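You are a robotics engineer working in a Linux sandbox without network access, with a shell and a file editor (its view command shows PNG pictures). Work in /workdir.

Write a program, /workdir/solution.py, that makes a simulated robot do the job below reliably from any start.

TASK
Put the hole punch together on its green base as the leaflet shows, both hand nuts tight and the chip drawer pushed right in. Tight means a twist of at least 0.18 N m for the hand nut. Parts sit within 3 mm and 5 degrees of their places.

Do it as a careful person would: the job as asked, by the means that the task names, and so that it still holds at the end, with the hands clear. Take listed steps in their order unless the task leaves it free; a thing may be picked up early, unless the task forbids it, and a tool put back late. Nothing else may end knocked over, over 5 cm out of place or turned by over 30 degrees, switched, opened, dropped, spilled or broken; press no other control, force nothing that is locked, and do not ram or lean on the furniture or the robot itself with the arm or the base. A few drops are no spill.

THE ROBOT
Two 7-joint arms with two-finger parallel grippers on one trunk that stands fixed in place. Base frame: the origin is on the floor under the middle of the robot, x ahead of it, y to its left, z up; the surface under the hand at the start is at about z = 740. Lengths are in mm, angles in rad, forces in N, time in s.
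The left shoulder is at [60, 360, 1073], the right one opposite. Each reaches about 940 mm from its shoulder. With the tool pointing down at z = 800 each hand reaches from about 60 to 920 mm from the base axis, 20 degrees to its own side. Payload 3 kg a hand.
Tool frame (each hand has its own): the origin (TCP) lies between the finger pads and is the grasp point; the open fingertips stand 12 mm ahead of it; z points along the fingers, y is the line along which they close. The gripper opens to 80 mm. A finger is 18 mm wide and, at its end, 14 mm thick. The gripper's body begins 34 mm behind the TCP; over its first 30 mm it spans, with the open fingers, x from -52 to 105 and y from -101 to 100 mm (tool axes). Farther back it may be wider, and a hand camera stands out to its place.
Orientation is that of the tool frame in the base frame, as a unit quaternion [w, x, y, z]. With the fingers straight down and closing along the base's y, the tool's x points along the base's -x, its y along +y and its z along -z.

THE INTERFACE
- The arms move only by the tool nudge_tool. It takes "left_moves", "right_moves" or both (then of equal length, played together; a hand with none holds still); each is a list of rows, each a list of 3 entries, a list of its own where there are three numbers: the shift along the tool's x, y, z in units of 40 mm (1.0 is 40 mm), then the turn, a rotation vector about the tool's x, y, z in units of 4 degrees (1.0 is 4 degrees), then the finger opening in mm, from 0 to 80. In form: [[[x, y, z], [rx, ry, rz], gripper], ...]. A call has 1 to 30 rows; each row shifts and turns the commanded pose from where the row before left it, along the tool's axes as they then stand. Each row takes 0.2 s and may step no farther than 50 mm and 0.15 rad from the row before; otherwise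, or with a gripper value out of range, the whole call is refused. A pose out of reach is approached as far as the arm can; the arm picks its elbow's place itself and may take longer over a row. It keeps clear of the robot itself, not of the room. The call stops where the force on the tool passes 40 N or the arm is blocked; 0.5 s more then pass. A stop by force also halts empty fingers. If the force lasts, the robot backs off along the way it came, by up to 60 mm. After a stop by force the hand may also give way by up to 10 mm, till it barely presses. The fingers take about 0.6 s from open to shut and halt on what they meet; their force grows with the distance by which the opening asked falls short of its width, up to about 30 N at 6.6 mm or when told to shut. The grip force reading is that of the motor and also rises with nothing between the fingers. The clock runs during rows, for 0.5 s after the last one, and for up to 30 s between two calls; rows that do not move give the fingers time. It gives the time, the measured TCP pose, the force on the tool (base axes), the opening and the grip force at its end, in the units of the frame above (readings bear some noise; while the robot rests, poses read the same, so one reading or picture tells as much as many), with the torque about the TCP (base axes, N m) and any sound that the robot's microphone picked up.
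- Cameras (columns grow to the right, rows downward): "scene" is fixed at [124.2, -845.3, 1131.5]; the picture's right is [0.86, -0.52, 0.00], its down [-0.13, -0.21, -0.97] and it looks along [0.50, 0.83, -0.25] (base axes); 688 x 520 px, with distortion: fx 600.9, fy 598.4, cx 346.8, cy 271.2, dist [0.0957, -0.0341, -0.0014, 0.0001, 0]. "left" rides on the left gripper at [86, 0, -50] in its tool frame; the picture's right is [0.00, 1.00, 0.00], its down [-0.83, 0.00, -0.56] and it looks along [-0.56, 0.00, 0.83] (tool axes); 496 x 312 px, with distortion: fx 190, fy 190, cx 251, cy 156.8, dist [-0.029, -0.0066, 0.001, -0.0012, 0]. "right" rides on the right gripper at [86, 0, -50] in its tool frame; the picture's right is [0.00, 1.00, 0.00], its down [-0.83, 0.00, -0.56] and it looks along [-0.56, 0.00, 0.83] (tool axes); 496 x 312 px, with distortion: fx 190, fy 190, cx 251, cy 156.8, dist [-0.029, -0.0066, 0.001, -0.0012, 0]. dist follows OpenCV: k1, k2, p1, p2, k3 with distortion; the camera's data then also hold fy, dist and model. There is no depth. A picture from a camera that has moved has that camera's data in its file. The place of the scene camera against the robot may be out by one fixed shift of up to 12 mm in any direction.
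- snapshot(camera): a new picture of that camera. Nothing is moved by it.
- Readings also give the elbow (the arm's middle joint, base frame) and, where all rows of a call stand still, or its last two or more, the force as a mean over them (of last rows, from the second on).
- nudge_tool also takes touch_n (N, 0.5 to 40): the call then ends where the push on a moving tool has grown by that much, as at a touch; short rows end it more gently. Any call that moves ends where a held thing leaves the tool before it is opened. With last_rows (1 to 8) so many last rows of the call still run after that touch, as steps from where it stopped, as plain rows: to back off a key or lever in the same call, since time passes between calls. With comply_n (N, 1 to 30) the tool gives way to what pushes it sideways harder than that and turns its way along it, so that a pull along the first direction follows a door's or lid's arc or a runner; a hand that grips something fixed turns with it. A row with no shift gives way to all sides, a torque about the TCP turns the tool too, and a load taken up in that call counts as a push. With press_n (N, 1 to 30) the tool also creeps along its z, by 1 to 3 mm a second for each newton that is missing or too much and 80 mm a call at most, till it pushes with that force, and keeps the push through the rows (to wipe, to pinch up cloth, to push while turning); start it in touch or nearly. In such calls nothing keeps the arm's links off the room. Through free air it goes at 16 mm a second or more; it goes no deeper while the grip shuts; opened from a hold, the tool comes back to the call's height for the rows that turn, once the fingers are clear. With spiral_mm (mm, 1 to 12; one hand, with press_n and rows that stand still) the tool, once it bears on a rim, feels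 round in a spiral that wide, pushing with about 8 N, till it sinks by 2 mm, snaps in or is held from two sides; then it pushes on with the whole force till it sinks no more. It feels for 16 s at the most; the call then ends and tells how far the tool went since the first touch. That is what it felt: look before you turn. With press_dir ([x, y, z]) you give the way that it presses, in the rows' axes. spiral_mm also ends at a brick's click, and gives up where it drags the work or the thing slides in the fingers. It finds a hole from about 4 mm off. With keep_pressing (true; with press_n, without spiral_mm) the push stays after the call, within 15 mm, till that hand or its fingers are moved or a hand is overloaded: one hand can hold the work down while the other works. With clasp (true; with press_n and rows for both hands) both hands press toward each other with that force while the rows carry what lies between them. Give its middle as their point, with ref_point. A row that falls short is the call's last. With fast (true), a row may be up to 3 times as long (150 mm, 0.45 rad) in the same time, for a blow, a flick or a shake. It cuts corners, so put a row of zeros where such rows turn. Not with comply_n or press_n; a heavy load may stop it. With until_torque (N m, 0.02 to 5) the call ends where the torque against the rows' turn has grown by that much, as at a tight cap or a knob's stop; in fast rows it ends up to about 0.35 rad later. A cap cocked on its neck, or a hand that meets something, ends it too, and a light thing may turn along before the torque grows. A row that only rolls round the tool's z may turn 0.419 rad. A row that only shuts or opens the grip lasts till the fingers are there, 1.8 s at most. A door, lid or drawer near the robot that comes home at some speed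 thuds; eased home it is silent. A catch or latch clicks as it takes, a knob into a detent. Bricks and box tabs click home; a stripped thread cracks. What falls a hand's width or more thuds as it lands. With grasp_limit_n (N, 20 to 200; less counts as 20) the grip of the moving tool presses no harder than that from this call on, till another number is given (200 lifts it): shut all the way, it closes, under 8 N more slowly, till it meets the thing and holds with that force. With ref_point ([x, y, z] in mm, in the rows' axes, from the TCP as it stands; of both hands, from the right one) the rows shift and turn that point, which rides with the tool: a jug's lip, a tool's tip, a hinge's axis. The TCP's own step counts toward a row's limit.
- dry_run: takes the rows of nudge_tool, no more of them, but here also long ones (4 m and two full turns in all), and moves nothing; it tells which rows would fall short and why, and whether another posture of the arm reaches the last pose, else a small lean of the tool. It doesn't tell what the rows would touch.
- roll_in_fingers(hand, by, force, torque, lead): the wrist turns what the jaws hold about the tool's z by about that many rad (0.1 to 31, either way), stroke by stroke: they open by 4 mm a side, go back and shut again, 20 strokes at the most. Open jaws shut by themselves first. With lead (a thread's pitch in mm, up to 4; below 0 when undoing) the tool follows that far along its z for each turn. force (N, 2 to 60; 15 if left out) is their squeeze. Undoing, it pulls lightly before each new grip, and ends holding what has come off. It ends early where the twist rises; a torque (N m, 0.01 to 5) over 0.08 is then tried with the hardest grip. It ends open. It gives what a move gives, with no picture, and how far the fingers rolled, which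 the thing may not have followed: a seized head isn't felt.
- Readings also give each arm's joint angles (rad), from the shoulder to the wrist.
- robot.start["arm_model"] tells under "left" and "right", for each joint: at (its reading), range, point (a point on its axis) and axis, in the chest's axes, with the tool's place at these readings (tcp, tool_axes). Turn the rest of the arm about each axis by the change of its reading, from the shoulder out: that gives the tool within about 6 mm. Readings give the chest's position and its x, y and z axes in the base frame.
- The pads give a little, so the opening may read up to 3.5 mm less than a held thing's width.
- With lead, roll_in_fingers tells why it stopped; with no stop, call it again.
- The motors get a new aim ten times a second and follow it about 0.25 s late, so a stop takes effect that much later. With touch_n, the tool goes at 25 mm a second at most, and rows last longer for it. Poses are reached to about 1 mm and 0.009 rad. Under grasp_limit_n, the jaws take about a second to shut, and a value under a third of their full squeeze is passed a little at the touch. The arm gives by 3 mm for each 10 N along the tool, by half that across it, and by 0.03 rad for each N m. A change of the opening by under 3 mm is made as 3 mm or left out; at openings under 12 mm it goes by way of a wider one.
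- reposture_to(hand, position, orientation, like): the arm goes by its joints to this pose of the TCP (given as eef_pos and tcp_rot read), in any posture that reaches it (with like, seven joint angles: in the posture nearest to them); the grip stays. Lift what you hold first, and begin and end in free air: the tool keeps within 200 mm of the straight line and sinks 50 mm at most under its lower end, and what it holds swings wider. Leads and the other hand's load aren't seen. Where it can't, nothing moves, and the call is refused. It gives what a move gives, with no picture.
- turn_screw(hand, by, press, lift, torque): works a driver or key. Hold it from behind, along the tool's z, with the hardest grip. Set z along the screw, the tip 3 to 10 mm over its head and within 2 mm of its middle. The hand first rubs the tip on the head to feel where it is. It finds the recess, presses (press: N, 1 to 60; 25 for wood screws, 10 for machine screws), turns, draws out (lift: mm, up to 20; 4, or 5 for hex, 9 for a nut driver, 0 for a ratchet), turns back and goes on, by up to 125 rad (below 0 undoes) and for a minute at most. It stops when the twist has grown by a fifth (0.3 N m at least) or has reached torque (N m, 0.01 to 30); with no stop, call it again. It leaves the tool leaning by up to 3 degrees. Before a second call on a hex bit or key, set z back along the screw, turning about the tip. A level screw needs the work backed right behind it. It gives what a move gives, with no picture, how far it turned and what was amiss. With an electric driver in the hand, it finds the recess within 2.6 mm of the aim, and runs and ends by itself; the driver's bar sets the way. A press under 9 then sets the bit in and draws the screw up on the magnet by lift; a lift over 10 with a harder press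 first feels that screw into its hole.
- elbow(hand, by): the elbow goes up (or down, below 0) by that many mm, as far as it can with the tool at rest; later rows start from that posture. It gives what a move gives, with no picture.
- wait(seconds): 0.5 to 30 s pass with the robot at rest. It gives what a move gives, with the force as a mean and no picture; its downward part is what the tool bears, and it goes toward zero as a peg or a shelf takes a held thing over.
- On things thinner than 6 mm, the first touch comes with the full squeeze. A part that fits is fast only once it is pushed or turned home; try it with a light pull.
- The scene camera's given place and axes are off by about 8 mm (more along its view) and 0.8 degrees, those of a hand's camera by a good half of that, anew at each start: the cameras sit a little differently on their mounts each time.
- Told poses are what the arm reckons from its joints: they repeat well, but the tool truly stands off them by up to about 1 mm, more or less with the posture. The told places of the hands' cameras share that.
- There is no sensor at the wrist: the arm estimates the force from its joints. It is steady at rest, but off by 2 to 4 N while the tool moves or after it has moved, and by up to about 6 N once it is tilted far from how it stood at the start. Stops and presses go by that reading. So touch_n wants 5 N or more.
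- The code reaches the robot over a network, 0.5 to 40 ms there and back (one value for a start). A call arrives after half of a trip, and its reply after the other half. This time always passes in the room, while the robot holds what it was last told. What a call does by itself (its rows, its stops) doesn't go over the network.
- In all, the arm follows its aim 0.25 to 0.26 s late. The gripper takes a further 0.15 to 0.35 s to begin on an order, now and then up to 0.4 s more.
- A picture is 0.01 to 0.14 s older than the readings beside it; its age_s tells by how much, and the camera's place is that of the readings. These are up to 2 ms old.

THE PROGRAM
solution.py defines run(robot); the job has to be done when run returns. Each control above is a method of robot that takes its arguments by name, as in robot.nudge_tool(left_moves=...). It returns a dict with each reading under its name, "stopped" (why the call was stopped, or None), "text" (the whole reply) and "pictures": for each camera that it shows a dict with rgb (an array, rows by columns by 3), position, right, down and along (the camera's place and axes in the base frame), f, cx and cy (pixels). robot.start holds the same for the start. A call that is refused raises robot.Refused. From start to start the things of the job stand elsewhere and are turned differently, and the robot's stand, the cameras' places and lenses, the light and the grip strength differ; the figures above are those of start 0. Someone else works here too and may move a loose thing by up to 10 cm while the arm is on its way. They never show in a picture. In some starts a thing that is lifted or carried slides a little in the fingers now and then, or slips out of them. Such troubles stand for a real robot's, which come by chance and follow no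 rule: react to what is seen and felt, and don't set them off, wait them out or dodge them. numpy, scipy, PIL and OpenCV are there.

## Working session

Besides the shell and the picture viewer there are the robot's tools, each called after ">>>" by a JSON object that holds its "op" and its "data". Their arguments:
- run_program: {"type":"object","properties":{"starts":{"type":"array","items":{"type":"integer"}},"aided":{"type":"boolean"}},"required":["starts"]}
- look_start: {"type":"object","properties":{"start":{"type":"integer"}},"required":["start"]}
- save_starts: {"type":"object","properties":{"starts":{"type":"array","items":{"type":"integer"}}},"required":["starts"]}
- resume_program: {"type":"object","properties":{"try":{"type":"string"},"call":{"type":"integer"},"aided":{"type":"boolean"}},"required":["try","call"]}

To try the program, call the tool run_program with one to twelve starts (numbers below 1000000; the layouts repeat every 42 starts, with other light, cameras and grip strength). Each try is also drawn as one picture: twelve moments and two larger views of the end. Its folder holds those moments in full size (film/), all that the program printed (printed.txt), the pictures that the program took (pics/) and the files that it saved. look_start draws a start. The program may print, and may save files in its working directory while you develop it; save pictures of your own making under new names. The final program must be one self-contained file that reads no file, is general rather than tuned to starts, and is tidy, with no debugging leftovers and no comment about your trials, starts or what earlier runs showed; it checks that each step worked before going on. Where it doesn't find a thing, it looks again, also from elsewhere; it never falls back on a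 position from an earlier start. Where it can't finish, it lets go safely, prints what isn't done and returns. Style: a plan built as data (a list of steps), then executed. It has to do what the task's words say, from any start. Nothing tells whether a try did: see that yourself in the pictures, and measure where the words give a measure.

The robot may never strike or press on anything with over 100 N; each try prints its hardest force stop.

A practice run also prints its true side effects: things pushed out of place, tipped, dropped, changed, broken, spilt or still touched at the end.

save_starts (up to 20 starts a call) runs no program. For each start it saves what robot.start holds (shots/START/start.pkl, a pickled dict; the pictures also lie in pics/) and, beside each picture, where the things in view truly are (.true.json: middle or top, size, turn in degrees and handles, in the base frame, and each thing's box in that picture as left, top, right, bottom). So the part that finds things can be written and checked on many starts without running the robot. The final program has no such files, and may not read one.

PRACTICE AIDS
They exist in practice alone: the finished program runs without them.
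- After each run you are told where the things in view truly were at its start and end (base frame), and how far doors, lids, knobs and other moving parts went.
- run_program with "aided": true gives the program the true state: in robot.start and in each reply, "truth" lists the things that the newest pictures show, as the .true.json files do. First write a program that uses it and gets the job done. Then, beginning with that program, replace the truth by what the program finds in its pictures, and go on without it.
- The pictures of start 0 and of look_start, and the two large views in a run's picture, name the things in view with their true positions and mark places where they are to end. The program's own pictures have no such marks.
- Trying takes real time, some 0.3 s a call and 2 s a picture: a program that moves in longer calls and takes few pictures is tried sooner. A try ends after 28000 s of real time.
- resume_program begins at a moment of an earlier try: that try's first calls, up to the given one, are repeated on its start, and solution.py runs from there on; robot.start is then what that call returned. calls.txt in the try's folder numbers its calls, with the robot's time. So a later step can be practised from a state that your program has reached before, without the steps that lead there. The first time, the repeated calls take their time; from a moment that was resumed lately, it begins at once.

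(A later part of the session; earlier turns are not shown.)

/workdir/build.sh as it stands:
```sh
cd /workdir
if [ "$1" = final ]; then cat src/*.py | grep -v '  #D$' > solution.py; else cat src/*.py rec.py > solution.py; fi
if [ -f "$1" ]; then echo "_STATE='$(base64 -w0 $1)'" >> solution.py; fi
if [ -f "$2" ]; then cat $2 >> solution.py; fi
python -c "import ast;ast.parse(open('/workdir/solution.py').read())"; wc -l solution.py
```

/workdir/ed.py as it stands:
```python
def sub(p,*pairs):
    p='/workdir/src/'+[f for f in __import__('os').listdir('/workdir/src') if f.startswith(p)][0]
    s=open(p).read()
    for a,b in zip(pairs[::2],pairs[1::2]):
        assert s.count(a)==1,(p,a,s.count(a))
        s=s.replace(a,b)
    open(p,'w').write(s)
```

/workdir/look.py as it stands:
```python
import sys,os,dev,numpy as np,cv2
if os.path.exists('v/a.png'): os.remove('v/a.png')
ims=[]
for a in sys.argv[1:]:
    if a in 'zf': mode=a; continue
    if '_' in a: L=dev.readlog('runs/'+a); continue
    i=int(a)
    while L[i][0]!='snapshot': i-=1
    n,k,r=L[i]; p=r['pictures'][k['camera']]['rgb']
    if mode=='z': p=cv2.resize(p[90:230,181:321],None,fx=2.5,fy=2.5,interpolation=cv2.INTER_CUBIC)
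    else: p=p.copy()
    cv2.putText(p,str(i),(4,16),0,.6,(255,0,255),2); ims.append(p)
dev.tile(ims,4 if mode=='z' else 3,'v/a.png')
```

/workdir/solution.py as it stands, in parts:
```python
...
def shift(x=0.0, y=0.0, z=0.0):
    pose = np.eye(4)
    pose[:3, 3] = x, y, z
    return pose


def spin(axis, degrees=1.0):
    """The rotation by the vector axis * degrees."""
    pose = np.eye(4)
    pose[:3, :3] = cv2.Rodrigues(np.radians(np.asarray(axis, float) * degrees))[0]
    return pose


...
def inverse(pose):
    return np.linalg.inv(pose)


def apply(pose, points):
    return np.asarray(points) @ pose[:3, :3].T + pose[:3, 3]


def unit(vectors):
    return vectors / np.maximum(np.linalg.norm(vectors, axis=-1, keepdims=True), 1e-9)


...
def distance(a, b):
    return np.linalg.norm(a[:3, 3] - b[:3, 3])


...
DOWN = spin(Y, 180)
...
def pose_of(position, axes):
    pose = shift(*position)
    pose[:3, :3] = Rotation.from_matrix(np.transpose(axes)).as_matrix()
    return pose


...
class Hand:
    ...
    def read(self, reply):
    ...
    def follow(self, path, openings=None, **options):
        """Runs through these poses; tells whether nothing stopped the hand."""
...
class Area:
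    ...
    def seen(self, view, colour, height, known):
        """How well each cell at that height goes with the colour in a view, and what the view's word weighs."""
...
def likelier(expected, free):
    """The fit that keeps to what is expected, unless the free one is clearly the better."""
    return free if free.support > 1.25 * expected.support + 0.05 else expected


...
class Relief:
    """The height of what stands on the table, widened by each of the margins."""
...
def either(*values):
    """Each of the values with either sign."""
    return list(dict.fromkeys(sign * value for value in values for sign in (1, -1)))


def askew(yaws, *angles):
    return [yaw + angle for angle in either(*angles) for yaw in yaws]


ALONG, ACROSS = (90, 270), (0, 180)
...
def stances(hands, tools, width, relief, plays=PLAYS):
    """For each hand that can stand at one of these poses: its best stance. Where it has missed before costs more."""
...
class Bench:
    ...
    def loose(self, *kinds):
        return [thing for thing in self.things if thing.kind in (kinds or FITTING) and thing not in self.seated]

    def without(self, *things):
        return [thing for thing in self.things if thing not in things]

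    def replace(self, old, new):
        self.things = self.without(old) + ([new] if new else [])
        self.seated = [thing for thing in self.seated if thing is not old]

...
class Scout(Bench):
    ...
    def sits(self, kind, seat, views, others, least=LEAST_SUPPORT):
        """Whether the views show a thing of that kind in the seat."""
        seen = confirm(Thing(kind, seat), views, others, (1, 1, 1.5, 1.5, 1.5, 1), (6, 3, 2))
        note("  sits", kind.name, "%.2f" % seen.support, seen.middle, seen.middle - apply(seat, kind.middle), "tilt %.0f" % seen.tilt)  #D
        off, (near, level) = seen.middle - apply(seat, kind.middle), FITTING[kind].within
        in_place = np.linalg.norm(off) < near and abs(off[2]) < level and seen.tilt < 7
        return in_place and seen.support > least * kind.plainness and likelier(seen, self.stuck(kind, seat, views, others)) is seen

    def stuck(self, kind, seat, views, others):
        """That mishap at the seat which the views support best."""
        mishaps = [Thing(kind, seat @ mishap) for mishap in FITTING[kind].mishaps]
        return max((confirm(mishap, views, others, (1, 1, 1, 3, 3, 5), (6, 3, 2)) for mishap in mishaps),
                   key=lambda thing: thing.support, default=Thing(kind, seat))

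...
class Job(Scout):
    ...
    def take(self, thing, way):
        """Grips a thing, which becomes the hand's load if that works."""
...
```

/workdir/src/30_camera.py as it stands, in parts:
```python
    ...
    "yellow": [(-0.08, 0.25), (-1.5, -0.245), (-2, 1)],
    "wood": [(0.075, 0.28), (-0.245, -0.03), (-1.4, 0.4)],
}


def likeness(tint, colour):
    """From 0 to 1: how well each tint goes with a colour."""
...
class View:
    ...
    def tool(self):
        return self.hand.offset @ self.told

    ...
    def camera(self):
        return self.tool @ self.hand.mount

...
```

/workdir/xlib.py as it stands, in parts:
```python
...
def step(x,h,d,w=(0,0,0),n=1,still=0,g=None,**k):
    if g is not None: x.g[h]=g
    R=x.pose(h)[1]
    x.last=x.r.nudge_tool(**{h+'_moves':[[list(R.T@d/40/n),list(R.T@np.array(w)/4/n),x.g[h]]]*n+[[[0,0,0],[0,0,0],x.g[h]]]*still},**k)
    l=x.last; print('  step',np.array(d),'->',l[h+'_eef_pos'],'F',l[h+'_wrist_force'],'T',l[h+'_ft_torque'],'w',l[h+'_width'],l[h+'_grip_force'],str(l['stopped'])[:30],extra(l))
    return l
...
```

```bash
cd /workdir && for r in runs/0{39,40,46,48,50,51,53}_*; do x=$(grep -E " LOST " $r/notes.txt | awk '{print $3}' | tr '\n' ' '); [ -n "$x" ] && echo "$r: $x"; done; grep -il "thud" runs/05[0-3]_*/notes.txt
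```

```text
runs/039_start146: pin 
runs/039_start148: pin spring press 
runs/039_start149: hand 
runs/039_start150: guide spring pin pin press 
runs/039_start151: hand 
runs/040_start154: pin 
runs/040_start158: chip 
runs/040_start159: hand 
runs/046_start165: pin pin pin 
runs/046_start166: guide 
runs/046_start167: pin 
runs/046_start168: pin 
runs/046_start173: hand 
runs/048_start174: guide 
runs/048_start176: guide chip 
runs/048_start179: guide 
runs/048_start181: pin pin pin 
runs/050_start186: spacer guide 
runs/050_start188: pin 
runs/050_start191: pin 
runs/050_start192: spacer spacer hand 
runs/051_start193: pin guide guide 
runs/051_start195: pin 
runs/051_start196: spring spring spring 
runs/051_start197: guide spring pin 
runs/053_start205: pin 
runs/053_start209: pin 
runs/053_start222: pin chip chip chip 
runs/050_start188/notes.txt
runs/051_start196/notes.txt
runs/052_start196/notes.txt
runs/053_start222/notes.txt
```

View /workdir/runs/053_start222/film.png

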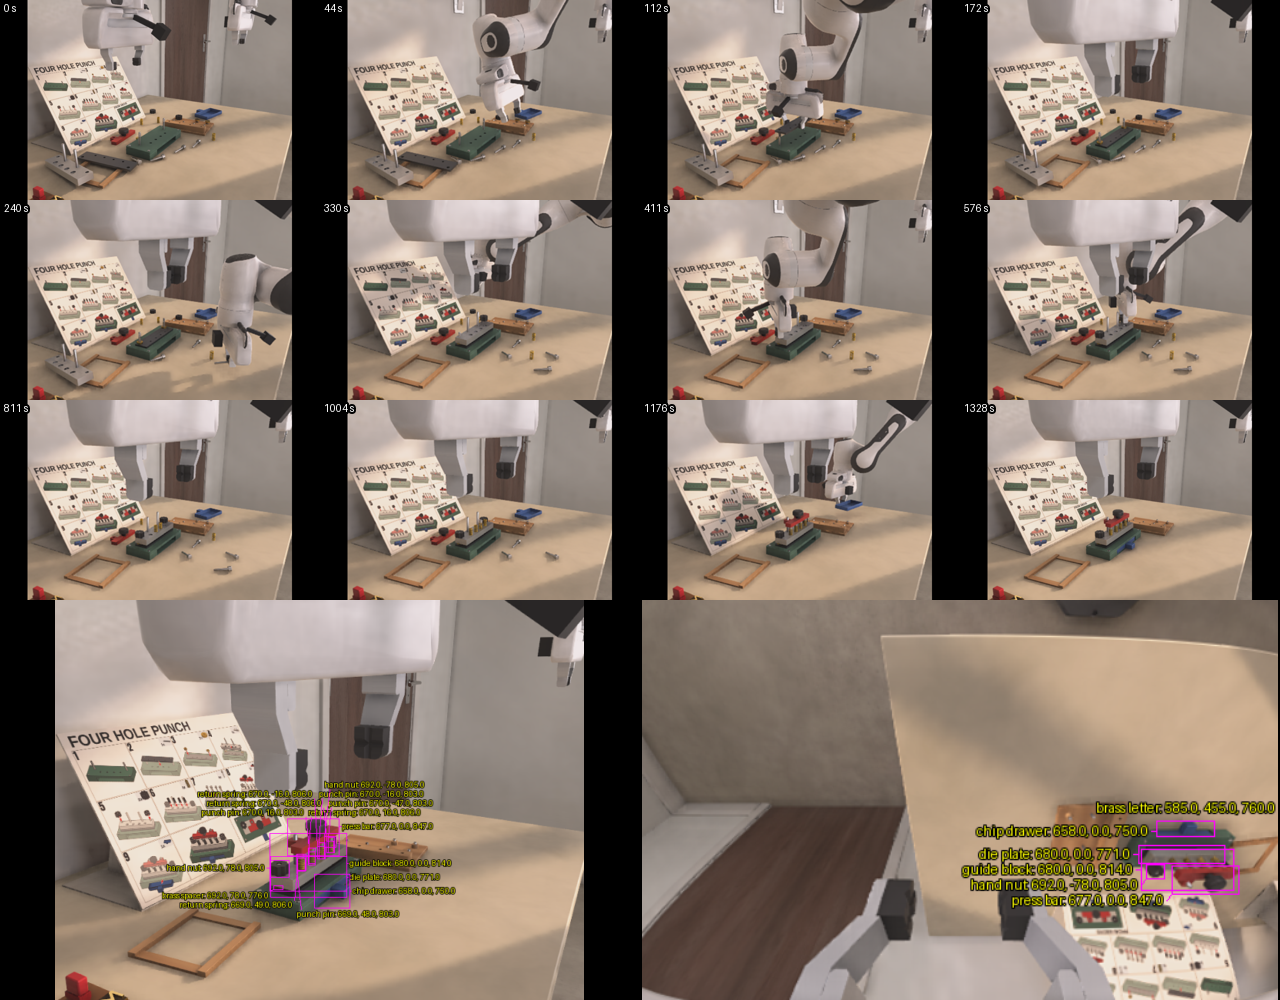

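```bash
cd /workdir && sh build.sh final && (python -m pyflakes solution.py 2>&1 | head); grep -nE "note\(|truth|dump_state|load_state|_tb|#D|open\(|pickle|self\.number|\.force|\.torque" solution.py; grep -nE "#" solution.py | grep -v "# -----" ; awk 'length>140' solution.py | wc -l; awk '{ if (length>m) m=length } END {print m}' solution.py; python - <<'E'
import ast,re,collections
src=open('/workdir/solution.py').read()
t=ast.parse(src)
names=collections.Counter(re.findall(r'[A-Za-z_]\w*',src))
for n in ast.walk(t):
    if isinstance(n,(ast.FunctionDef,ast.ClassDef)) and names[n.name]<2: print('unused def',n.name)
    if isinstance(n,ast.Assign):
        for x in n.targets:
            for y in ast.walk(x):
                if isinstance(y,ast.Name) and names[y.id]<2: print('unused var',y.id)
                if isinstance(y,ast.Attribute) and names[y.attr]<2: print('unused attr',y.attr)
    if isinstance(n,ast.FunctionDef):
        body=ast.dump(ast.Module(n.body,[]))
        for a in n.args.args:
            if a.arg not in('self',) and not a.arg.startswith('_') and "id='%s'"%a.arg not in body: print('unused arg',n.name,a.arg)
        st={y.id for y in ast.walk(n) if isinstance(y,ast.Name) and isinstance(y.ctx,ast.Store)}
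        ld={y.id for y in ast.walk(n) if isinstance(y,ast.Name) and isinstance(y.ctx,ast.Load)}
        for v in st-ld:
            if v!='_': print('unused local',n.name,v)
E
```

```text
2007 solution.py
python3.13: No module named pyflakes
1808:        hand.follow([shift(*inward * way_in) @ start for way_in in (2, 4, 6, *np.arange(depth, 6.5, -4)[::-1], depth)], touch_n=step.force)
377:# Colours as ranges of the logarithms of red / green, blue / green and brightness, against the table's.
514:# z, half the depth, and from where to where a finger stands out beyond half the opening
1501:# Places of the camera: to the right of the base, behind it and above the table; then yaw and lean.
0
139
unused def at_height
```

```bash
cd /workdir && grep -n "rays\|at_height" src/*.py rv.py look.py | head; awk 'length>128 {print FILENAME":"FNR": "$0}' src/*.py | grep -v '#D$'
```

```text
src/30_camera.py:83:    def rays(self, pixels):
src/30_camera.py:87:    def at_height(self, pixels, height):
src/30_camera.py:88:        rays, eye = self.rays(pixels), self.camera[:3, 3]
src/30_camera.py:89:        return eye + rays * ((height - eye[2]) / np.minimum(rays[:, 2], -1e-3))[:, None]
src/45_find.py:202:    Those that reach the back of the area are taken for leaflets on their stands, the others for loaded trays.
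src/60_steps.py:141:    def strays(self):
src/60_steps.py:147:        """What to move next for this step. Strays go first."""
src/60_steps.py:148:        strays = self.strays()
src/60_steps.py:149:        clearing = strays and (self.best_move(strays, step) or self.opening_move(strays[0]))
src/80_job.py:201:            if self.strays():
src/15_solids.py:180: SPRING = Kind("spring", [rod(0, 0, 11.3, (0.6, 25.4), "yellow")], pitch=2.5, lies=(0, 90), fringe=0.5, headroom=3.5, plainness=1.6)
src/30_camera.py:132:                 corners = [(x, side * (self.width / 2 + y), z) for z, depth, *ys in sections for x in (-depth, depth) for y in ys]
src/35_hand.py:24:         self.mount = self.told_mount = inverse(self.told) @ pose_of(picture["position"], [picture[k] for k in ("right", "down", "along")])
src/35_hand.py:70:         self.read(self.robot.roll_in_fingers(hand=self.side, by=np.radians(degrees).item(), force=40, torque=torque, lead=pitch))
src/55_plan.py:66:     Grip(PIN, 90, "lift", [(x, 7, 44.5) for x in either(4, 7, 10)], 11, (4, 7, 10), askew(ACROSS, 10), either(0, 14, 28), cost=5),
src/70_motion.py:135:         return in_place and seen.support > least * kind.plainness and likelier(seen, self.stuck(kind, seat, views, others)) is seen
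src/70_motion.py:177:             there = next((thing for thing in self.loose(kind) if np.linalg.norm(thing.middle - apply(seat, kind.middle)) < 10), None)
src/80_job.py:36:         if distance(tool, way.take.tool) > 1 and not stances([hand], shift(z=0.5) @ tool[None], hold.width, Relief(self.without(thing))):
src/80_job.py:97:         hand.follow([shift(*inward * way_in) @ start for way_in in (2, 4, 6, *np.arange(depth, 6.5, -4)[::-1], depth)], touch_n=step.force)
src/80_job.py:236:         strokes = np.array([[seat @ shift(z=19) @ spin(Z, middle + side) @ DOWN for side in (45, 30, 0, -45)] for middle in (0, 180)])
```

```bash
cd /workdir && python - <<'E'
from ed import sub
sub('30','''    def rays(self, pixels):
        flat = cv2.undistortPoints(np.reshape(pixels, (-1, 1, 2)).astype(float), self.lens, self.distortion)[:, 0]
        return unit(np.c_[flat, np.ones(len(flat))] @ self.camera[:3, :3].T)

    def at_height(self, pixels, height):
        rays, eye = self.rays(pixels), self.camera[:3, 3]
        return eye + rays * ((height - eye[2]) / np.minimum(rays[:, 2], -1e-3))[:, None]

''','',
'''                corners = [(x, side * (self.width / 2 + y), z) for z, depth, *ys in sections for x in (-depth, depth) for y in ys]
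''','''                corners = [(x, side * (self.width / 2 + y), z)
                           for z, depth, *ys in sections for x in (-depth, depth) for y in ys]
''',
'''# z, half the depth, and from where to where a finger stands out beyond half the opening
FINGER_SECTIONS = [(11.2, 9, 0.5, 14), (-5.5, 9, 0.5, 16), (-23, 11, 9, 27), (-38, 11, 0, 27)]
''','@@@',
'''    "wood": [(0.075, 0.28), (-0.245, -0.03), (-1.4, 0.4)],
}
''','''    "wood": [(0.075, 0.28), (-0.245, -0.03), (-1.4, 0.4)],
}
# Sections of a finger: z, half its depth, and from where to where it stands out beyond half the opening.
FINGER_SECTIONS = [(11.2, 9, 0.5, 14), (-5.5, 9, 0.5, 16), (-23, 11, 9, 27), (-38, 11, 0, 27)]
''')
s=open('src/30_camera.py').read().replace('\n\n@@@',''); open('src/30_camera.py','w').write(s)
sub('15','''pitch=2.5, lies=(0, 90), fringe=0.5, headroom=3.5, plainness=1.6)''','''
              pitch=2.5, lies=(0, 90), fringe=0.5, headroom=3.5, plainness=1.6)''')
s=open('src/15_solids.py').read().replace('"yellow")], \n','"yellow")],\n'); open('src/15_solids.py','w').write(s)
sub('35','''        self.mount = self.told_mount = inverse(self.told) @ pose_of(picture["position"], [picture[k] for k in ("right", "down", "along")])
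''','''        camera = pose_of(picture["position"], [picture[axis] for axis in ("right", "down", "along")])
        self.mount = self.told_mount = inverse(self.told) @ camera
''','''        self.read(self.robot.roll_in_fingers(hand=self.side, by=np.radians(degrees).item(), force=40, torque=torque, lead=pitch))
''','''        angle = np.radians(degrees).item()
        self.read(self.robot.roll_in_fingers(hand=self.side, by=angle, force=40, torque=torque, lead=pitch))
''')
sub('55','''11, (4, 7, 10), askew(ACROSS, 10), either(0, 14, 28), cost=5),''','''11, (4, 7, 10), askew(ACROSS, 10),
         either(0, 14, 28), cost=5),''')
sub('70','''        in_place = np.linalg.norm(off) < near and abs(off[2]) < level and seen.tilt < 7
        return in_place and seen.support > least * kind.plainness and likelier(seen, self.stuck(kind, seat, views, others)) is seen
''','''        in_place = np.linalg.norm(off) < near and abs(off[2]) < level and seen.tilt < 7
        plain = seen.support > least * kind.plainness
        return in_place and plain and likelier(seen, self.stuck(kind, seat, views, others)) is seen
''','''            there = next((thing for thing in self.loose(kind) if np.linalg.norm(thing.middle - apply(seat, kind.middle)) < 10), None)
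''','''            middle = apply(seat, kind.middle)
            there = next((thing for thing in self.loose(kind) if np.linalg.norm(thing.middle - middle) < 10), None)
''')
sub('80','''        if distance(tool, way.take.tool) > 1 and not stances([hand], shift(z=0.5) @ tool[None], hold.width, Relief(self.without(thing))):
''','''        shifted = distance(tool, way.take.tool) > 1
        if shifted and not stances([hand], shift(z=0.5) @ tool[None], hold.width, Relief(self.without(thing))):
''','''        hand.follow([shift(*inward * way_in) @ start for way_in in (2, 4, 6, *np.arange(depth, 6.5, -4)[::-1], depth)], touch_n=step.force)
''','''        stations = (2, 4, 6, *np.arange(depth, 6.5, -4)[::-1], depth)
        hand.follow([shift(*inward * station) @ start for station in stations], touch_n=step.force)
''','''        strokes = np.array([[seat @ shift(z=19) @ spin(Z, middle + side) @ DOWN for side in (45, 30, 0, -45)] for middle in (0, 180)])
''','''        strokes = np.array([[seat @ shift(z=19) @ spin(Z, middle + side) @ DOWN for side in (45, 30, 0, -45)]
                            for middle in (0, 180)])
''')
E
diff -r src_bak15 src; tail -5 src/30_camera.py; sh build.sh final; cp solution.py final_a.py; python -c "
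import importlib.util,sys
import solution; print(len(solution.PLAN))"; rm -rf __pycache__
```

```text
diff -r src_bak15/15_solids.py src/15_solids.py
180c180,181
< SPRING = Kind("spring", [rod(0, 0, 11.3, (0.6, 25.4), "yellow")], pitch=2.5, lies=(0, 90), fringe=0.5, headroom=3.5, plainness=1.6)
---
> SPRING = Kind("spring", [rod(0, 0, 11.3, (0.6, 25.4), "yellow")],
>               pitch=2.5, lies=(0, 90), fringe=0.5, headroom=3.5, plainness=1.6)
diff -r src_bak15/30_camera.py src/30_camera.py
16a17,18
> # Sections of a finger: z, half its depth, and from where to where it stands out beyond half the opening.
> FINGER_SECTIONS = [(11.2, 9, 0.5, 14), (-5.5, 9, 0.5, 16), (-23, 11, 9, 27), (-38, 11, 0, 27)]
83,90d84
<     def rays(self, pixels):
<         flat = cv2.undistortPoints(np.reshape(pixels, (-1, 1, 2)).astype(float), self.lens, self.distortion)[:, 0]
<         return unit(np.c_[flat, np.ones(len(flat))] @ self.camera[:3, :3].T)
< 
<     def at_height(self, pixels, height):
<         rays, eye = self.rays(pixels), self.camera[:3, 3]
<         return eye + rays * ((height - eye[2]) / np.minimum(rays[:, 2], -1e-3))[:, None]
< 
132c126,127
<                 corners = [(x, side * (self.width / 2 + y), z) for z, depth, *ys in sections for x in (-depth, depth) for y in ys]
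---
>                 corners = [(x, side * (self.width / 2 + y), z)
>                            for z, depth, *ys in sections for x in (-depth, depth) for y in ys]
140,143d134
< 
< 
< # z, half the depth, and from where to where a finger stands out beyond half the opening
< FINGER_SECTIONS = [(11.2, 9, 0.5, 14), (-5.5, 9, 0.5, 16), (-23, 11, 9, 27), (-38, 11, 0, 27)]
diff -r src_bak15/35_hand.py src/35_hand.py
24c24,25
<         self.mount = self.told_mount = inverse(self.told) @ pose_of(picture["position"], [picture[k] for k in ("right", "down", "along")])
---
>         camera = pose_of(picture["position"], [picture[axis] for axis in ("right", "down", "along")])
>         self.mount = self.told_mount = inverse(self.told) @ camera
70c71,72
<         self.read(self.robot.roll_in_fingers(hand=self.side, by=np.radians(degrees).item(), force=40, torque=torque, lead=pitch))
---
>         angle = np.radians(degrees).item()
>         self.read(self.robot.roll_in_fingers(hand=self.side, by=angle, force=40, torque=torque, lead=pitch))
diff -r src_bak15/55_plan.py src/55_plan.py
66c66,67
<     Grip(PIN, 90, "lift", [(x, 7, 44.5) for x in either(4, 7, 10)], 11, (4, 7, 10), askew(ACROSS, 10), either(0, 14, 28), cost=5),
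---
>     Grip(PIN, 90, "lift", [(x, 7, 44.5) for x in either(4, 7, 10)], 11, (4, 7, 10), askew(ACROSS, 10),
>          either(0, 14, 28), cost=5),
diff -r src_bak15/70_motion.py src/70_motion.py
135c135,136
<         return in_place and seen.support > least * kind.plainness and likelier(seen, self.stuck(kind, seat, views, others)) is seen
---
>         plain = seen.support > least * kind.plainness
>         return in_place and plain and likelier(seen, self.stuck(kind, seat, views, others)) is seen
177c178,179
<             there = next((thing for thing in self.loose(kind) if np.linalg.norm(thing.middle - apply(seat, kind.middle)) < 10), None)
---
>             middle = apply(seat, kind.middle)
>             there = next((thing for thing in self.loose(kind) if np.linalg.norm(thing.middle - middle) < 10), None)
diff -r src_bak15/80_job.py src/80_job.py
36c36,37
<         if distance(tool, way.take.tool) > 1 and not stances([hand], shift(z=0.5) @ tool[None], hold.width, Relief(self.without(thing))):
---
>         shifted = distance(tool, way.take.tool) > 1
>         if shifted and not stances([hand], shift(z=0.5) @ tool[None], hold.width, Relief(self.without(thing))):
97c98,99
<         hand.follow([shift(*inward * way_in) @ start for way_in in (2, 4, 6, *np.arange(depth, 6.5, -4)[::-1], depth)], touch_n=step.force)
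---
>         stations = (2, 4, 6, *np.arange(depth, 6.5, -4)[::-1], depth)
>         hand.follow([shift(*inward * station) @ start for station in stations], touch_n=step.force)
236c238,239
<         strokes = np.array([[seat @ shift(z=19) @ spin(Z, middle + side) @ DOWN for side in (45, 30, 0, -45)] for middle in (0, 180)])
---
>         strokes = np.array([[seat @ shift(z=19) @ spin(Z, middle + side) @ DOWN for side in (45, 30, 0, -45)]
>                             for middle in (0, 180)])
291,295c294,297
<     def stand_clear(self):
<         for hand in self.hands:
<             if hand.load:
<                 self.get_rid_of(hand)
<             self.park(hand)
---
>     def stand_clear(self, hand):
>         if hand.load:
>             self.get_rid_of(hand)
>         self.park(hand)
312c314,318
<     job.stand_clear()
---
>     for hand in job.hands:
>         try:
>             job.stand_clear(hand)
>         except Exception as trouble:
>             print(f"Not done, because {trouble}: take the {hand.side} hand clear")
            self.maps["open"] = cv2.erode(mask, np.ones((3, 3)))
        return self.maps["open"]

    def shows(self, pixels):
        return sample(self.open_pixels(), pixels.reshape(len(pixels), -1, 2)).reshape(pixels.shape[:-1]) > 0.5
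2007 solution.py
12
```

>>> {"op": "run_program", "data": {"starts": [210,211,212,213,215,216,217,218,219,220], "aided": false}}

```text
start 210: the program ran to its end; ended at 1252 s after 554 calls; force stops 0; side effects: none; picture: runs/054_start210/film.png
truly, at the start (base frame, mm): die plate middle [673.0, 255.0, 751.0], turned -4.0 degrees; guide block middle [654.0, 386.0, 781.0], turned 42.0 degrees; brass spacer middle [614.0, -161.0, 758.0], turned -90.0 degrees; brass spacer middle [658.0, -161.0, 758.0], turned -90.0 degrees; return spring middle [501.0, -85.0, 753.0], turned 124.0 degrees; punch pin middle [510.0, -4.0, 745.0], turned -114.0 degrees; return spring middle [801.0, -190.0, 753.0], turned 37.0 degrees; punch pin middle [752.0, 174.0, 745.0], turned 28.0 degrees; return spring middle [768.0, 191.0, 753.0], turned 27.0 degrees; punch pin middle [437.0, -35.0, 745.0], turned 93.0 degrees; return spring middle [544.0, -119.0, 753.0], turned 23.0 degrees; press bar middle [541.0, 89.0, 759.0], turned 10.0 degrees; chip drawer middle [799.0, -329.0, 748.0], turned -6.0 degrees; hand nut middle [763.0, -173.0, 756.0], turned -101.0 degrees; hand nut middle [801.0, -56.0, 748.0], turned -105.0 degrees; slat rest middle [676.0, 293.0, 744.0], turned -4.0 degrees
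truly, at the end (base frame, mm): die plate middle [680.0, 99.0, 771.0], turned -90.0 degrees; guide block middle [680.0, 99.0, 814.0], turned -90.0 degrees; return spring middle [670.0, 116.0, 806.0], turned 93.0 degrees; punch pin middle [671.0, 147.0, 803.0], turned 44.0 degrees; return spring middle [671.0, 148.0, 806.0], turned -22.0 degrees; punch pin middle [670.0, 52.0, 803.0], turned 167.0 degrees; return spring middle [669.0, 84.0, 806.0], turned 25.0 degrees; punch pin middle [670.0, 116.0, 803.0], turned 137.0 degrees; return spring middle [670.0, 52.0, 806.0], turned 69.0 degrees; punch pin middle [670.0, 83.0, 803.0], turned 15.0 degrees; press bar middle [677.0, 99.0, 847.0], turned -91.0 degrees; chip drawer middle [658.0, 100.0, 750.0], turned -90.0 degrees; hand nut middle [692.0, 22.0, 805.0], turned -101.0 degrees; hand nut middle [692.0, 178.0, 805.0], turned -97.0 degrees; brass letter middle [585.0, 495.0, 760.0], turned -90.0 degrees; brass letter middle [585.0, 555.0, 760.0], turned -88.0 degrees

start 211: the program ran to its end; ended at 3853 s after 1670 calls; force stops 1, the hardest at 40 N; side effects: none; picture: runs/054_start211/film.png
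truly, at the start (base frame, mm): die plate middle [708.0, 247.0, 751.0], turned 1.0 degrees; guide block middle [665.0, 410.0, 775.0], turned -178.0 degrees; brass spacer middle [614.0, -161.0, 758.0], turned -90.0 degrees; brass spacer middle [658.0, -161.0, 758.0], turned -90.0 degrees; return spring middle [420.0, -64.0, 753.0], turned -170.0 degrees; punch pin middle [482.0, 13.0, 745.0], turned -14.0 degrees; return spring middle [412.0, -168.0, 753.0], turned -26.0 degrees; punch pin middle [777.0, -366.0, 745.0], turned 24.0 degrees; return spring middle [661.0, -284.0, 753.0], turned 166.0 degrees; punch pin middle [757.0, 40.0, 745.0], turned -85.0 degrees; return spring middle [533.0, -126.0, 753.0], turned -3.0 degrees; punch pin middle [795.0, -19.0, 745.0], turned -25.0 degrees; press bar middle [577.0, 127.0, 759.0], turned -100.0 degrees; chip drawer middle [496.0, -327.0, 748.0], turned -126.0 degrees; hand nut middle [657.0, -228.0, 748.0], turned -113.0 degrees; hand nut middle [895.0, -233.0, 748.0], turned -149.0 degrees
truly, at the end (base frame, mm): die plate middle [680.0, 100.0, 771.0], turned -90.0 degrees; guide block middle [680.0, 100.0, 814.0], turned -90.0 degrees; return spring middle [670.0, 84.0, 806.0], turned 175.0 degrees; punch pin middle [670.0, 52.0, 804.0], turned 135.0 degrees; return spring middle [670.0, 148.0, 806.0], turned -52.0 degrees; punch pin middle [670.0, 115.0, 804.0], turned 152.0 degrees; return spring middle [671.0, 115.0, 806.0], turned 158.0 degrees; punch pin middle [670.0, 84.0, 804.0], turned -18.0 degrees; return spring middle [670.0, 52.0, 806.0], turned 52.0 degrees; punch pin middle [671.0, 148.0, 804.0], turned 14.0 degrees; press bar middle [472.0, 151.0, 757.0], turned -125.0 degrees; chip drawer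 middle [496.0, -327.0, 748.0], turned -126.0 degrees; hand nut middle [692.0, 22.0, 805.0], turned -95.0 degrees; hand nut middle [692.0, 178.0, 805.0], turned -123.0 degrees; brass letter middle [585.0, 495.0, 760.0], turned -90.0 degrees; brass letter middle [585.0, 555.0, 760.0], turned -88.0 degrees
Not done, because no press bar was found in a place where it can be taken: slip the press bar over the posts; start the chip drawer in its slot; push the chip drawer right in

start 212: the program ran to its end; ended at 1216 s after 536 calls; force stops 0; side effects: none; picture: runs/054_start212/film.png
truly, at the start (base frame, mm): die plate middle [706.0, 188.0, 751.0], turned -10.0 degrees; guide block middle [589.0, 283.0, 779.0], turned -157.0 degrees; brass spacer middle [606.0, -239.0, 758.0], turned -93.0 degrees; brass spacer middle [649.0, -242.0, 758.0], turned -93.0 degrees; return spring middle [532.0, -179.0, 753.0], turned 1.0 degrees; punch pin middle [596.0, 72.0, 745.0], turned -139.0 degrees; return spring middle [669.0, -340.0, 753.0], turned 53.0 degrees; punch pin middle [775.0, -57.0, 745.0], turned 29.0 degrees; return spring middle [736.0, 72.0, 753.0], turned -97.0 degrees; punch pin middle [797.0, 50.0, 745.0], turned 155.0 degrees; return spring middle [624.0, -298.0, 753.0], turned -103.0 degrees; punch pin middle [553.0, 144.0, 745.0], turned 107.0 degrees; press bar middle [507.0, -83.0, 759.0], turned 99.0 degrees; chip drawer middle [753.0, -449.0, 748.0], turned 162.0 degrees; hand nut middle [698.0, -272.0, 754.0], turned 138.0 degrees; hand nut middle [803.0, -227.0, 748.0], turned -59.0 degrees
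truly, at the end (base frame, mm): die plate middle [680.0, 0.0, 771.0], turned -90.0 degrees; guide block middle [680.0, 0.0, 814.0], turned -90.0 degrees; return spring middle [671.0, -48.0, 806.0], turned 47.0 degrees; punch pin middle [670.0, 49.0, 803.0], turned 75.0 degrees; return spring middle [671.0, 16.0, 806.0], turned 85.0 degrees; punch pin middle [670.0, 16.0, 803.0], turned 119.0 degrees; return spring middle [670.0, 48.0, 806.0], turned -174.0 degrees; punch pin middle [670.0, -16.0, 803.0], turned 12.0 degrees; return spring middle [671.0, -16.0, 806.0], turned -56.0 degrees; punch pin middle [671.0, -48.0, 803.0], turned 134.0 degrees; press bar middle [676.0, 0.0, 847.0], turned -90.0 degrees; chip drawer middle [658.0, -1.0, 750.0], turned -90.0 degrees; hand nut middle [692.0, 78.0, 805.0], turned 56.0 degrees; hand nut middle [692.0, -78.0, 805.0], turned -39.0 degrees; brass letter middle [585.0, 455.0, 760.0], turned -88.0 degrees; brass letter middle [585.0, 395.0, 760.0], turned -90.0 degrees

start 213: the program ran to its end; ended at 1300 s after 559 calls; force stops 0; side effects: none; picture: runs/054_start213/film.png
truly, at the start (base frame, mm): die plate middle [567.0, 253.0, 751.0], turned 3.0 degrees; guide block middle [535.0, 372.0, 781.0], turned 38.0 degrees; brass spacer middle [566.0, -160.0, 758.0], turned -91.0 degrees; brass spacer middle [610.0, -161.0, 758.0], turned -91.0 degrees; return spring middle [539.0, 180.0, 753.0], turned 25.0 degrees; punch pin middle [481.0, -7.0, 745.0], turned 68.0 degrees; return spring middle [493.0, 56.0, 753.0], turned -122.0 degrees; punch pin middle [777.0, -241.0, 745.0], turned 58.0 degrees; return spring middle [786.0, -186.0, 753.0], turned -164.0 degrees; punch pin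 middle [559.0, 43.0, 745.0], turned 143.0 degrees; return spring middle [683.0, 188.0, 753.0], turned 22.0 degrees; punch pin middle [589.0, -112.0, 753.0], turned -23.0 degrees; press bar middle [718.0, 42.0, 759.0], turned 82.0 degrees; chip drawer middle [613.0, -313.0, 748.0], turned 138.0 degrees; hand nut middle [654.0, -162.0, 756.0], turned -91.0 degrees; hand nut middle [854.0, -175.0, 748.0], turned -35.0 degrees
truly, at the end (base frame, mm): die plate middle [630.0, 100.0, 771.0], turned -90.0 degrees; guide block middle [631.0, 99.0, 814.0], turned -90.0 degrees; return spring middle [621.0, 115.0, 806.0], turned 54.0 degrees; punch pin middle [620.0, 51.0, 803.0], turned 74.0 degrees; return spring middle [621.0, 83.0, 806.0], turned -63.0 degrees; punch pin middle [620.0, 116.0, 803.0], turned 180.0 degrees; return spring middle [621.0, 51.0, 806.0], turned -102.0 degrees; punch pin middle [620.0, 148.0, 803.0], turned -165.0 degrees; return spring middle [620.0, 147.0, 806.0], turned -34.0 degrees; punch pin middle [620.0, 83.0, 803.0], turned -46.0 degrees; press bar middle [627.0, 99.0, 847.0], turned -90.0 degrees; chip drawer middle [608.0, 100.0, 750.0], turned -90.0 degrees; hand nut middle [642.0, 22.0, 805.0], turned -98.0 degrees; hand nut middle [642.0, 178.0, 805.0], turned -49.0 degrees; brass letter middle [535.0, 495.0, 760.0], turned -90.0 degrees; brass letter middle [535.0, 555.0, 760.0], turned -88.0 degrees

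start 215: the program ran to its end; ended at 1207 s after 517 calls; force stops 1, the hardest at 40 N; side effects: none; picture: runs/054_start215/film.png
truly, at the start (base frame, mm): die plate middle [689.0, 235.0, 751.0], turned -28.0 degrees; guide block middle [484.0, 269.0, 775.0], turned -146.0 degrees; brass spacer middle [600.0, -218.0, 758.0], turned -87.0 degrees; brass spacer middle [644.0, -215.0, 758.0], turned -87.0 degrees; return spring middle [505.0, -55.0, 753.0], turned -23.0 degrees; punch pin middle [522.0, -260.0, 745.0], turned -21.0 degrees; return spring middle [624.0, -60.0, 753.0], turned 167.0 degrees; punch pin middle [764.0, 36.0, 745.0], turned 5.0 degrees; return spring middle [790.0, 50.0, 753.0], turned 55.0 degrees; punch pin middle [792.0, -85.0, 745.0], turned 137.0 degrees; return spring middle [732.0, 146.0, 753.0], turned 59.0 degrees; punch pin middle [805.0, -185.0, 745.0], turned -30.0 degrees; press bar middle [539.0, 98.0, 759.0], turned -103.0 degrees; chip drawer middle [542.0, -409.0, 748.0], turned 9.0 degrees; hand nut middle [717.0, -332.0, 748.0], turned 114.0 degrees; hand nut middle [809.0, -285.0, 748.0], turned -57.0 degrees
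truly, at the end (base frame, mm): die plate middle [680.0, 50.0, 771.0], turned -90.0 degrees; guide block middle [680.0, 50.0, 814.0], turned -90.0 degrees; press bar middle [677.0, 50.0, 847.0], turned -90.0 degrees; chip drawer middle [658.0, 51.0, 750.0], turned -90.0 degrees; hand nut middle [692.0, 128.0, 805.0], turned -25.0 degrees; hand nut middle [692.0, -28.0, 805.0], turned -52.0 degrees; brass letter middle [585.0, 445.0, 760.0], turned -90.0 degrees; brass letter middle [638.0, 505.0, 760.0], turned -87.0 degrees; brass letter middle [638.0, 445.0, 760.0], turned 2.0 degrees; type galley middle [665.0, 475.0, 744.0], turned -90.0 degrees; brass letter middle [692.0, 505.0, 760.0], turned -2.0 degrees; brass letter middle [692.0, 445.0, 760.0], turned -85.0 degrees

start 216: the program ran to its end; ended at 1133 s after 507 calls; force stops 0; side effects: none; picture: runs/054_start216/film.png
truly, at the start (base frame, mm): die plate middle [560.0, 213.0, 751.0], turned -9.0 degrees; guide block middle [581.0, 338.0, 780.0], turned -21.0 degrees; brass spacer middle [507.0, -209.0, 758.0], turned -89.0 degrees; brass spacer middle [551.0, -208.0, 758.0], turned -89.0 degrees; return spring middle [688.0, -307.0, 753.0], turned -143.0 degrees; punch pin middle [454.0, -12.0, 745.0], turned -38.0 degrees; return spring middle [393.0, -215.0, 753.0], turned 122.0 degrees; punch pin middle [643.0, -47.0, 745.0], turned 177.0 degrees; return spring middle [521.0, -272.0, 753.0], turned 122.0 degrees; punch pin middle [704.0, -71.0, 745.0], turned 17.0 degrees; return spring middle [700.0, 200.0, 753.0], turned 24.0 degrees; punch pin middle [512.0, -160.0, 753.0], turned -172.0 degrees; press bar middle [681.0, 60.0, 759.0], turned -90.0 degrees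; chip drawer middle [474.0, -350.0, 748.0], turned -179.0 degrees; hand nut middle [595.0, -207.0, 756.0], turned -89.0 degrees; hand nut middle [693.0, -174.0, 748.0], turned 146.0 degrees
truly, at the end (base frame, mm): die plate middle [580.0, 50.0, 771.0], turned -90.0 degrees; guide block middle [581.0, 50.0, 814.0], turned -90.0 degrees; brass spacer middle [592.0, -28.0, 776.0], turned -84.0 degrees; return spring middle [571.0, 66.0, 806.0], turned -112.0 degrees; punch pin middle [570.0, 66.0, 803.0], turned -165.0 degrees; return spring middle [570.0, 98.0, 806.0], turned -86.0 degrees; punch pin middle [570.0, 98.0, 803.0], turned 44.0 degrees; return spring middle [570.0, 2.0, 806.0], turned 166.0 degrees; punch pin middle [570.0, 35.0, 803.0], turned 15.0 degrees; return spring middle [571.0, 34.0, 806.0], turned 52.0 degrees; punch pin middle [570.0, 2.0, 803.0], turned 135.0 degrees; press bar middle [577.0, 50.0, 847.0], turned -90.0 degrees; chip drawer middle [558.0, 50.0, 750.0], turned -90.0 degrees; hand nut middle [592.0, 128.0, 805.0], turned -150.0 degrees; hand nut middle [592.0, -28.0, 805.0], turned 113.0 degrees; brass letter middle [485.0, 505.0, 760.0], turned -88.0 degrees

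start 217: the program ran to its end; ended at 1074 s after 485 calls; force stops 0; side effects: none; picture: runs/054_start217/film.png
truly, at the start (base frame, mm): die plate middle [632.0, 366.0, 751.0], turned -17.0 degrees; guide block middle [654.0, 439.0, 783.0], turned -17.0 degrees; brass spacer middle [563.0, -112.0, 758.0], turned -89.0 degrees; brass spacer middle [607.0, -111.0, 758.0], turned -89.0 degrees; return spring middle [424.0, -16.0, 753.0], turned -81.0 degrees; punch pin middle [411.0, 97.0, 745.0], turned -147.0 degrees; return spring middle [471.0, -31.0, 753.0], turned 93.0 degrees; punch pin middle [557.0, 71.0, 745.0], turned -19.0 degrees; return spring middle [690.0, 59.0, 753.0], turned 29.0 degrees; punch pin middle [790.0, -136.0, 745.0], turned -32.0 degrees; return spring middle [428.0, -173.0, 753.0], turned 131.0 degrees; punch pin middle [503.0, 223.0, 745.0], turned -169.0 degrees; press bar middle [748.0, 228.0, 759.0], turned 94.0 degrees; chip drawer middle [739.0, -281.0, 748.0], turned 150.0 degrees; hand nut middle [651.0, -111.0, 756.0], turned -89.0 degrees; hand nut middle [749.0, 5.0, 748.0], turned 114.0 degrees
truly, at the end (base frame, mm): die plate middle [630.0, 150.0, 771.0], turned -90.0 degrees; guide block middle [630.0, 150.0, 814.0], turned -90.0 degrees; brass spacer middle [641.0, 72.0, 776.0], turned -88.0 degrees; return spring middle [620.0, 166.0, 806.0], turned 23.0 degrees; punch pin middle [620.0, 166.0, 803.0], turned 149.0 degrees; return spring middle [620.0, 134.0, 806.0], turned 130.0 degrees; punch pin middle [621.0, 134.0, 803.0], turned 49.0 degrees; return spring middle [621.0, 198.0, 806.0], turned -40.0 degrees; punch pin middle [620.0, 102.0, 803.0], turned -156.0 degrees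; return spring middle [620.0, 102.0, 806.0], turned 10.0 degrees; punch pin middle [620.0, 198.0, 803.0], turned 19.0 degrees; press bar middle [627.0, 150.0, 847.0], turned -90.0 degrees; chip drawer middle [608.0, 149.0, 750.0], turned -90.0 degrees; hand nut middle [642.0, 72.0, 805.0], turned -112.0 degrees; hand nut middle [642.0, 228.0, 805.0], turned 32.0 degrees; brass letter middle [535.0, 545.0, 760.0], turned -90.0 degrees

start 218: the program ran to its end; ended at 1152 s after 508 calls; force stops 0; side effects: none; picture: runs/054_start218/film.png
truly, at the start (base frame, mm): die plate middle [630.0, 193.0, 751.0], turned -2.0 degrees; guide block middle [622.0, 370.0, 775.0], turned -180.0 degrees; brass spacer middle [564.0, -211.0, 758.0], turned -90.0 degrees; brass spacer middle [608.0, -211.0, 758.0], turned -90.0 degrees; return spring middle [769.0, 12.0, 753.0], turned -86.0 degrees; punch pin middle [529.0, 53.0, 745.0], turned -35.0 degrees; return spring middle [752.0, -96.0, 753.0], turned -84.0 degrees; punch pin middle [508.0, -43.0, 745.0], turned -14.0 degrees; return spring middle [742.0, -236.0, 753.0], turned 62.0 degrees; punch pin middle [743.0, -151.0, 745.0], turned 152.0 degrees; return spring middle [755.0, 110.0, 753.0], turned -15.0 degrees; punch pin middle [452.0, -205.0, 745.0], turned -90.0 degrees; press bar middle [720.0, 22.0, 759.0], turned -92.0 degrees; chip drawer middle [511.0, -375.0, 748.0], turned 38.0 degrees; hand nut middle [641.0, -299.0, 748.0], turned -53.0 degrees; hand nut middle [788.0, -264.0, 748.0], turned 71.0 degrees
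truly, at the end (base frame, mm): die plate middle [630.0, 50.0, 771.0], turned -90.0 degrees; guide block middle [630.0, 50.0, 814.0], turned -90.0 degrees; return spring middle [621.0, 98.0, 806.0], turned 56.0 degrees; punch pin middle [620.0, 98.0, 804.0], turned 16.0 degrees; return spring middle [620.0, 34.0, 806.0], turned -85.0 degrees; punch pin middle [621.0, 67.0, 804.0], turned 167.0 degrees; return spring middle [620.0, 2.0, 806.0], turned 123.0 degrees; punch pin middle [621.0, 34.0, 803.0], turned -45.0 degrees; return spring middle [621.0, 66.0, 806.0], turned -22.0 degrees; punch pin middle [620.0, 2.0, 803.0], turned -152.0 degrees; press bar middle [628.0, 49.0, 847.0], turned -90.0 degrees; chip drawer middle [608.0, 50.0, 750.0], turned -90.0 degrees; hand nut middle [642.0, 128.0, 805.0], turned -86.0 degrees; hand nut middle [642.0, -28.0, 805.0], turned 82.0 degrees; brass letter middle [535.0, 505.0, 760.0], turned -88.0 degrees; brass letter middle [535.0, 445.0, 760.0], turned -90.0 degrees

start 219: the program ran to its end; ended at 1193 s after 516 calls; force stops 2, the hardest at 40 N; side effects: none; picture: runs/054_start219/film.png
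truly, at the start (base frame, mm): die plate middle [571.0, 242.0, 751.0], turned 8.0 degrees; guide block middle [725.0, 344.0, 775.0], turned -25.0 degrees; brass spacer middle [598.0, -187.0, 758.0], turned -94.0 degrees; brass spacer middle [642.0, -190.0, 758.0], turned -94.0 degrees; return spring middle [627.0, 5.0, 753.0], turned -158.0 degrees; punch pin middle [680.0, 170.0, 745.0], turned -114.0 degrees; return spring middle [533.0, -155.0, 753.0], turned -71.0 degrees; punch pin middle [438.0, -154.0, 745.0], turned 134.0 degrees; return spring middle [499.0, -238.0, 753.0], turned 83.0 degrees; punch pin middle [843.0, -305.0, 745.0], turned 81.0 degrees; return spring middle [869.0, -169.0, 753.0], turned -10.0 degrees; punch pin middle [780.0, 202.0, 745.0], turned -63.0 degrees; press bar middle [755.0, 47.0, 759.0], turned -88.0 degrees; chip drawer middle [662.0, -351.0, 748.0], turned 14.0 degrees; hand nut middle [588.0, -253.0, 748.0], turned -158.0 degrees; hand nut middle [800.0, -121.0, 748.0], turned -125.0 degrees
truly, at the end (base frame, mm): die plate middle [680.0, 50.0, 771.0], turned -90.0 degrees; guide block middle [680.0, 49.0, 814.0], turned -90.0 degrees; brass spacer middle [692.0, 128.0, 776.0], turned -144.0 degrees; return spring middle [670.0, 34.0, 806.0], turned 67.0 degrees; punch pin middle [670.0, 97.0, 803.0], turned 44.0 degrees; return spring middle [670.0, 66.0, 806.0], turned 167.0 degrees; return spring middle [670.0, 1.0, 806.0], turned -38.0 degrees; return spring middle [670.0, 98.0, 806.0], turned 96.0 degrees; press bar middle [677.0, 49.0, 847.0], turned -90.0 degrees; chip drawer middle [658.0, 50.0, 750.0], turned -90.0 degrees; hand nut middle [692.0, -28.0, 805.0], turned -152.0 degrees; hand nut middle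 [692.0, 128.0, 805.0], turned -101.0 degrees; brass letter middle [585.0, 505.0, 760.0], turned -88.0 degrees; brass letter middle [585.0, 445.0, 760.0], turned -90.0 degrees; brass letter middle [638.0, 505.0, 760.0], turned -87.0 degrees; brass letter middle [638.0, 445.0, 760.0], turned 2.0 degrees

start 220: the program ran to its end; ended at 1065 s after 469 calls; force stops 0; side effects: none; picture: runs/054_start220/film.png
truly, at the start (base frame, mm): die plate middle [625.0, 211.0, 751.0], turned 3.0 degrees; guide block middle [687.0, 335.0, 780.0], turned -29.0 degrees; brass spacer middle [415.0, -232.0, 758.0], turned -92.0 degrees; brass spacer middle [459.0, -233.0, 758.0], turned -92.0 degrees; return spring middle [705.0, -178.0, 753.0], turned 71.0 degrees; punch pin middle [586.0, -69.0, 745.0], turned 67.0 degrees; return spring middle [459.0, -19.0, 753.0], turned 31.0 degrees; punch pin middle [608.0, -327.0, 745.0], turned 151.0 degrees; return spring middle [718.0, -210.0, 753.0], turned -91.0 degrees; punch pin middle [375.0, -100.0, 745.0], turned -53.0 degrees; return spring middle [670.0, -209.0, 753.0], turned 128.0 degrees; punch pin middle [461.0, 60.0, 745.0], turned 8.0 degrees; press bar middle [659.0, 27.0, 759.0], turned -96.0 degrees; chip drawer middle [476.0, -333.0, 748.0], turned -4.0 degrees; hand nut middle [503.0, -235.0, 756.0], turned -92.0 degrees; hand nut middle [613.0, -145.0, 748.0], turned -173.0 degrees
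truly, at the end (base frame, mm): die plate middle [580.0, 50.0, 771.0], turned -90.0 degrees; guide block middle [580.0, 50.0, 814.0], turned -90.0 degrees; return spring middle [570.0, 3.0, 806.0], turned 116.0 degrees; punch pin middle [570.0, 3.0, 803.0], turned 165.0 degrees; return spring middle [570.0, 66.0, 806.0], turned 112.0 degrees; punch pin middle [570.0, 66.0, 803.0], turned -165.0 degrees; return spring middle [570.0, 34.0, 806.0], turned 115.0 degrees; punch pin middle [571.0, 99.0, 803.0], turned 45.0 degrees; return spring middle [571.0, 98.0, 806.0], turned -128.0 degrees; punch pin middle [570.0, 34.0, 803.0], turned 21.0 degrees; press bar middle [577.0, 50.0, 847.0], turned -90.0 degrees; chip drawer middle [558.0, 50.0, 750.0], turned -90.0 degrees; hand nut middle [592.0, 128.0, 805.0], turned -154.0 degrees; hand nut middle [592.0, -28.0, 805.0], turned -142.0 degrees; brass letter middle [485.0, 505.0, 760.0], turned -88.0 degrees; brass letter middle [485.0, 445.0, 760.0], turned -90.0 degrees
```

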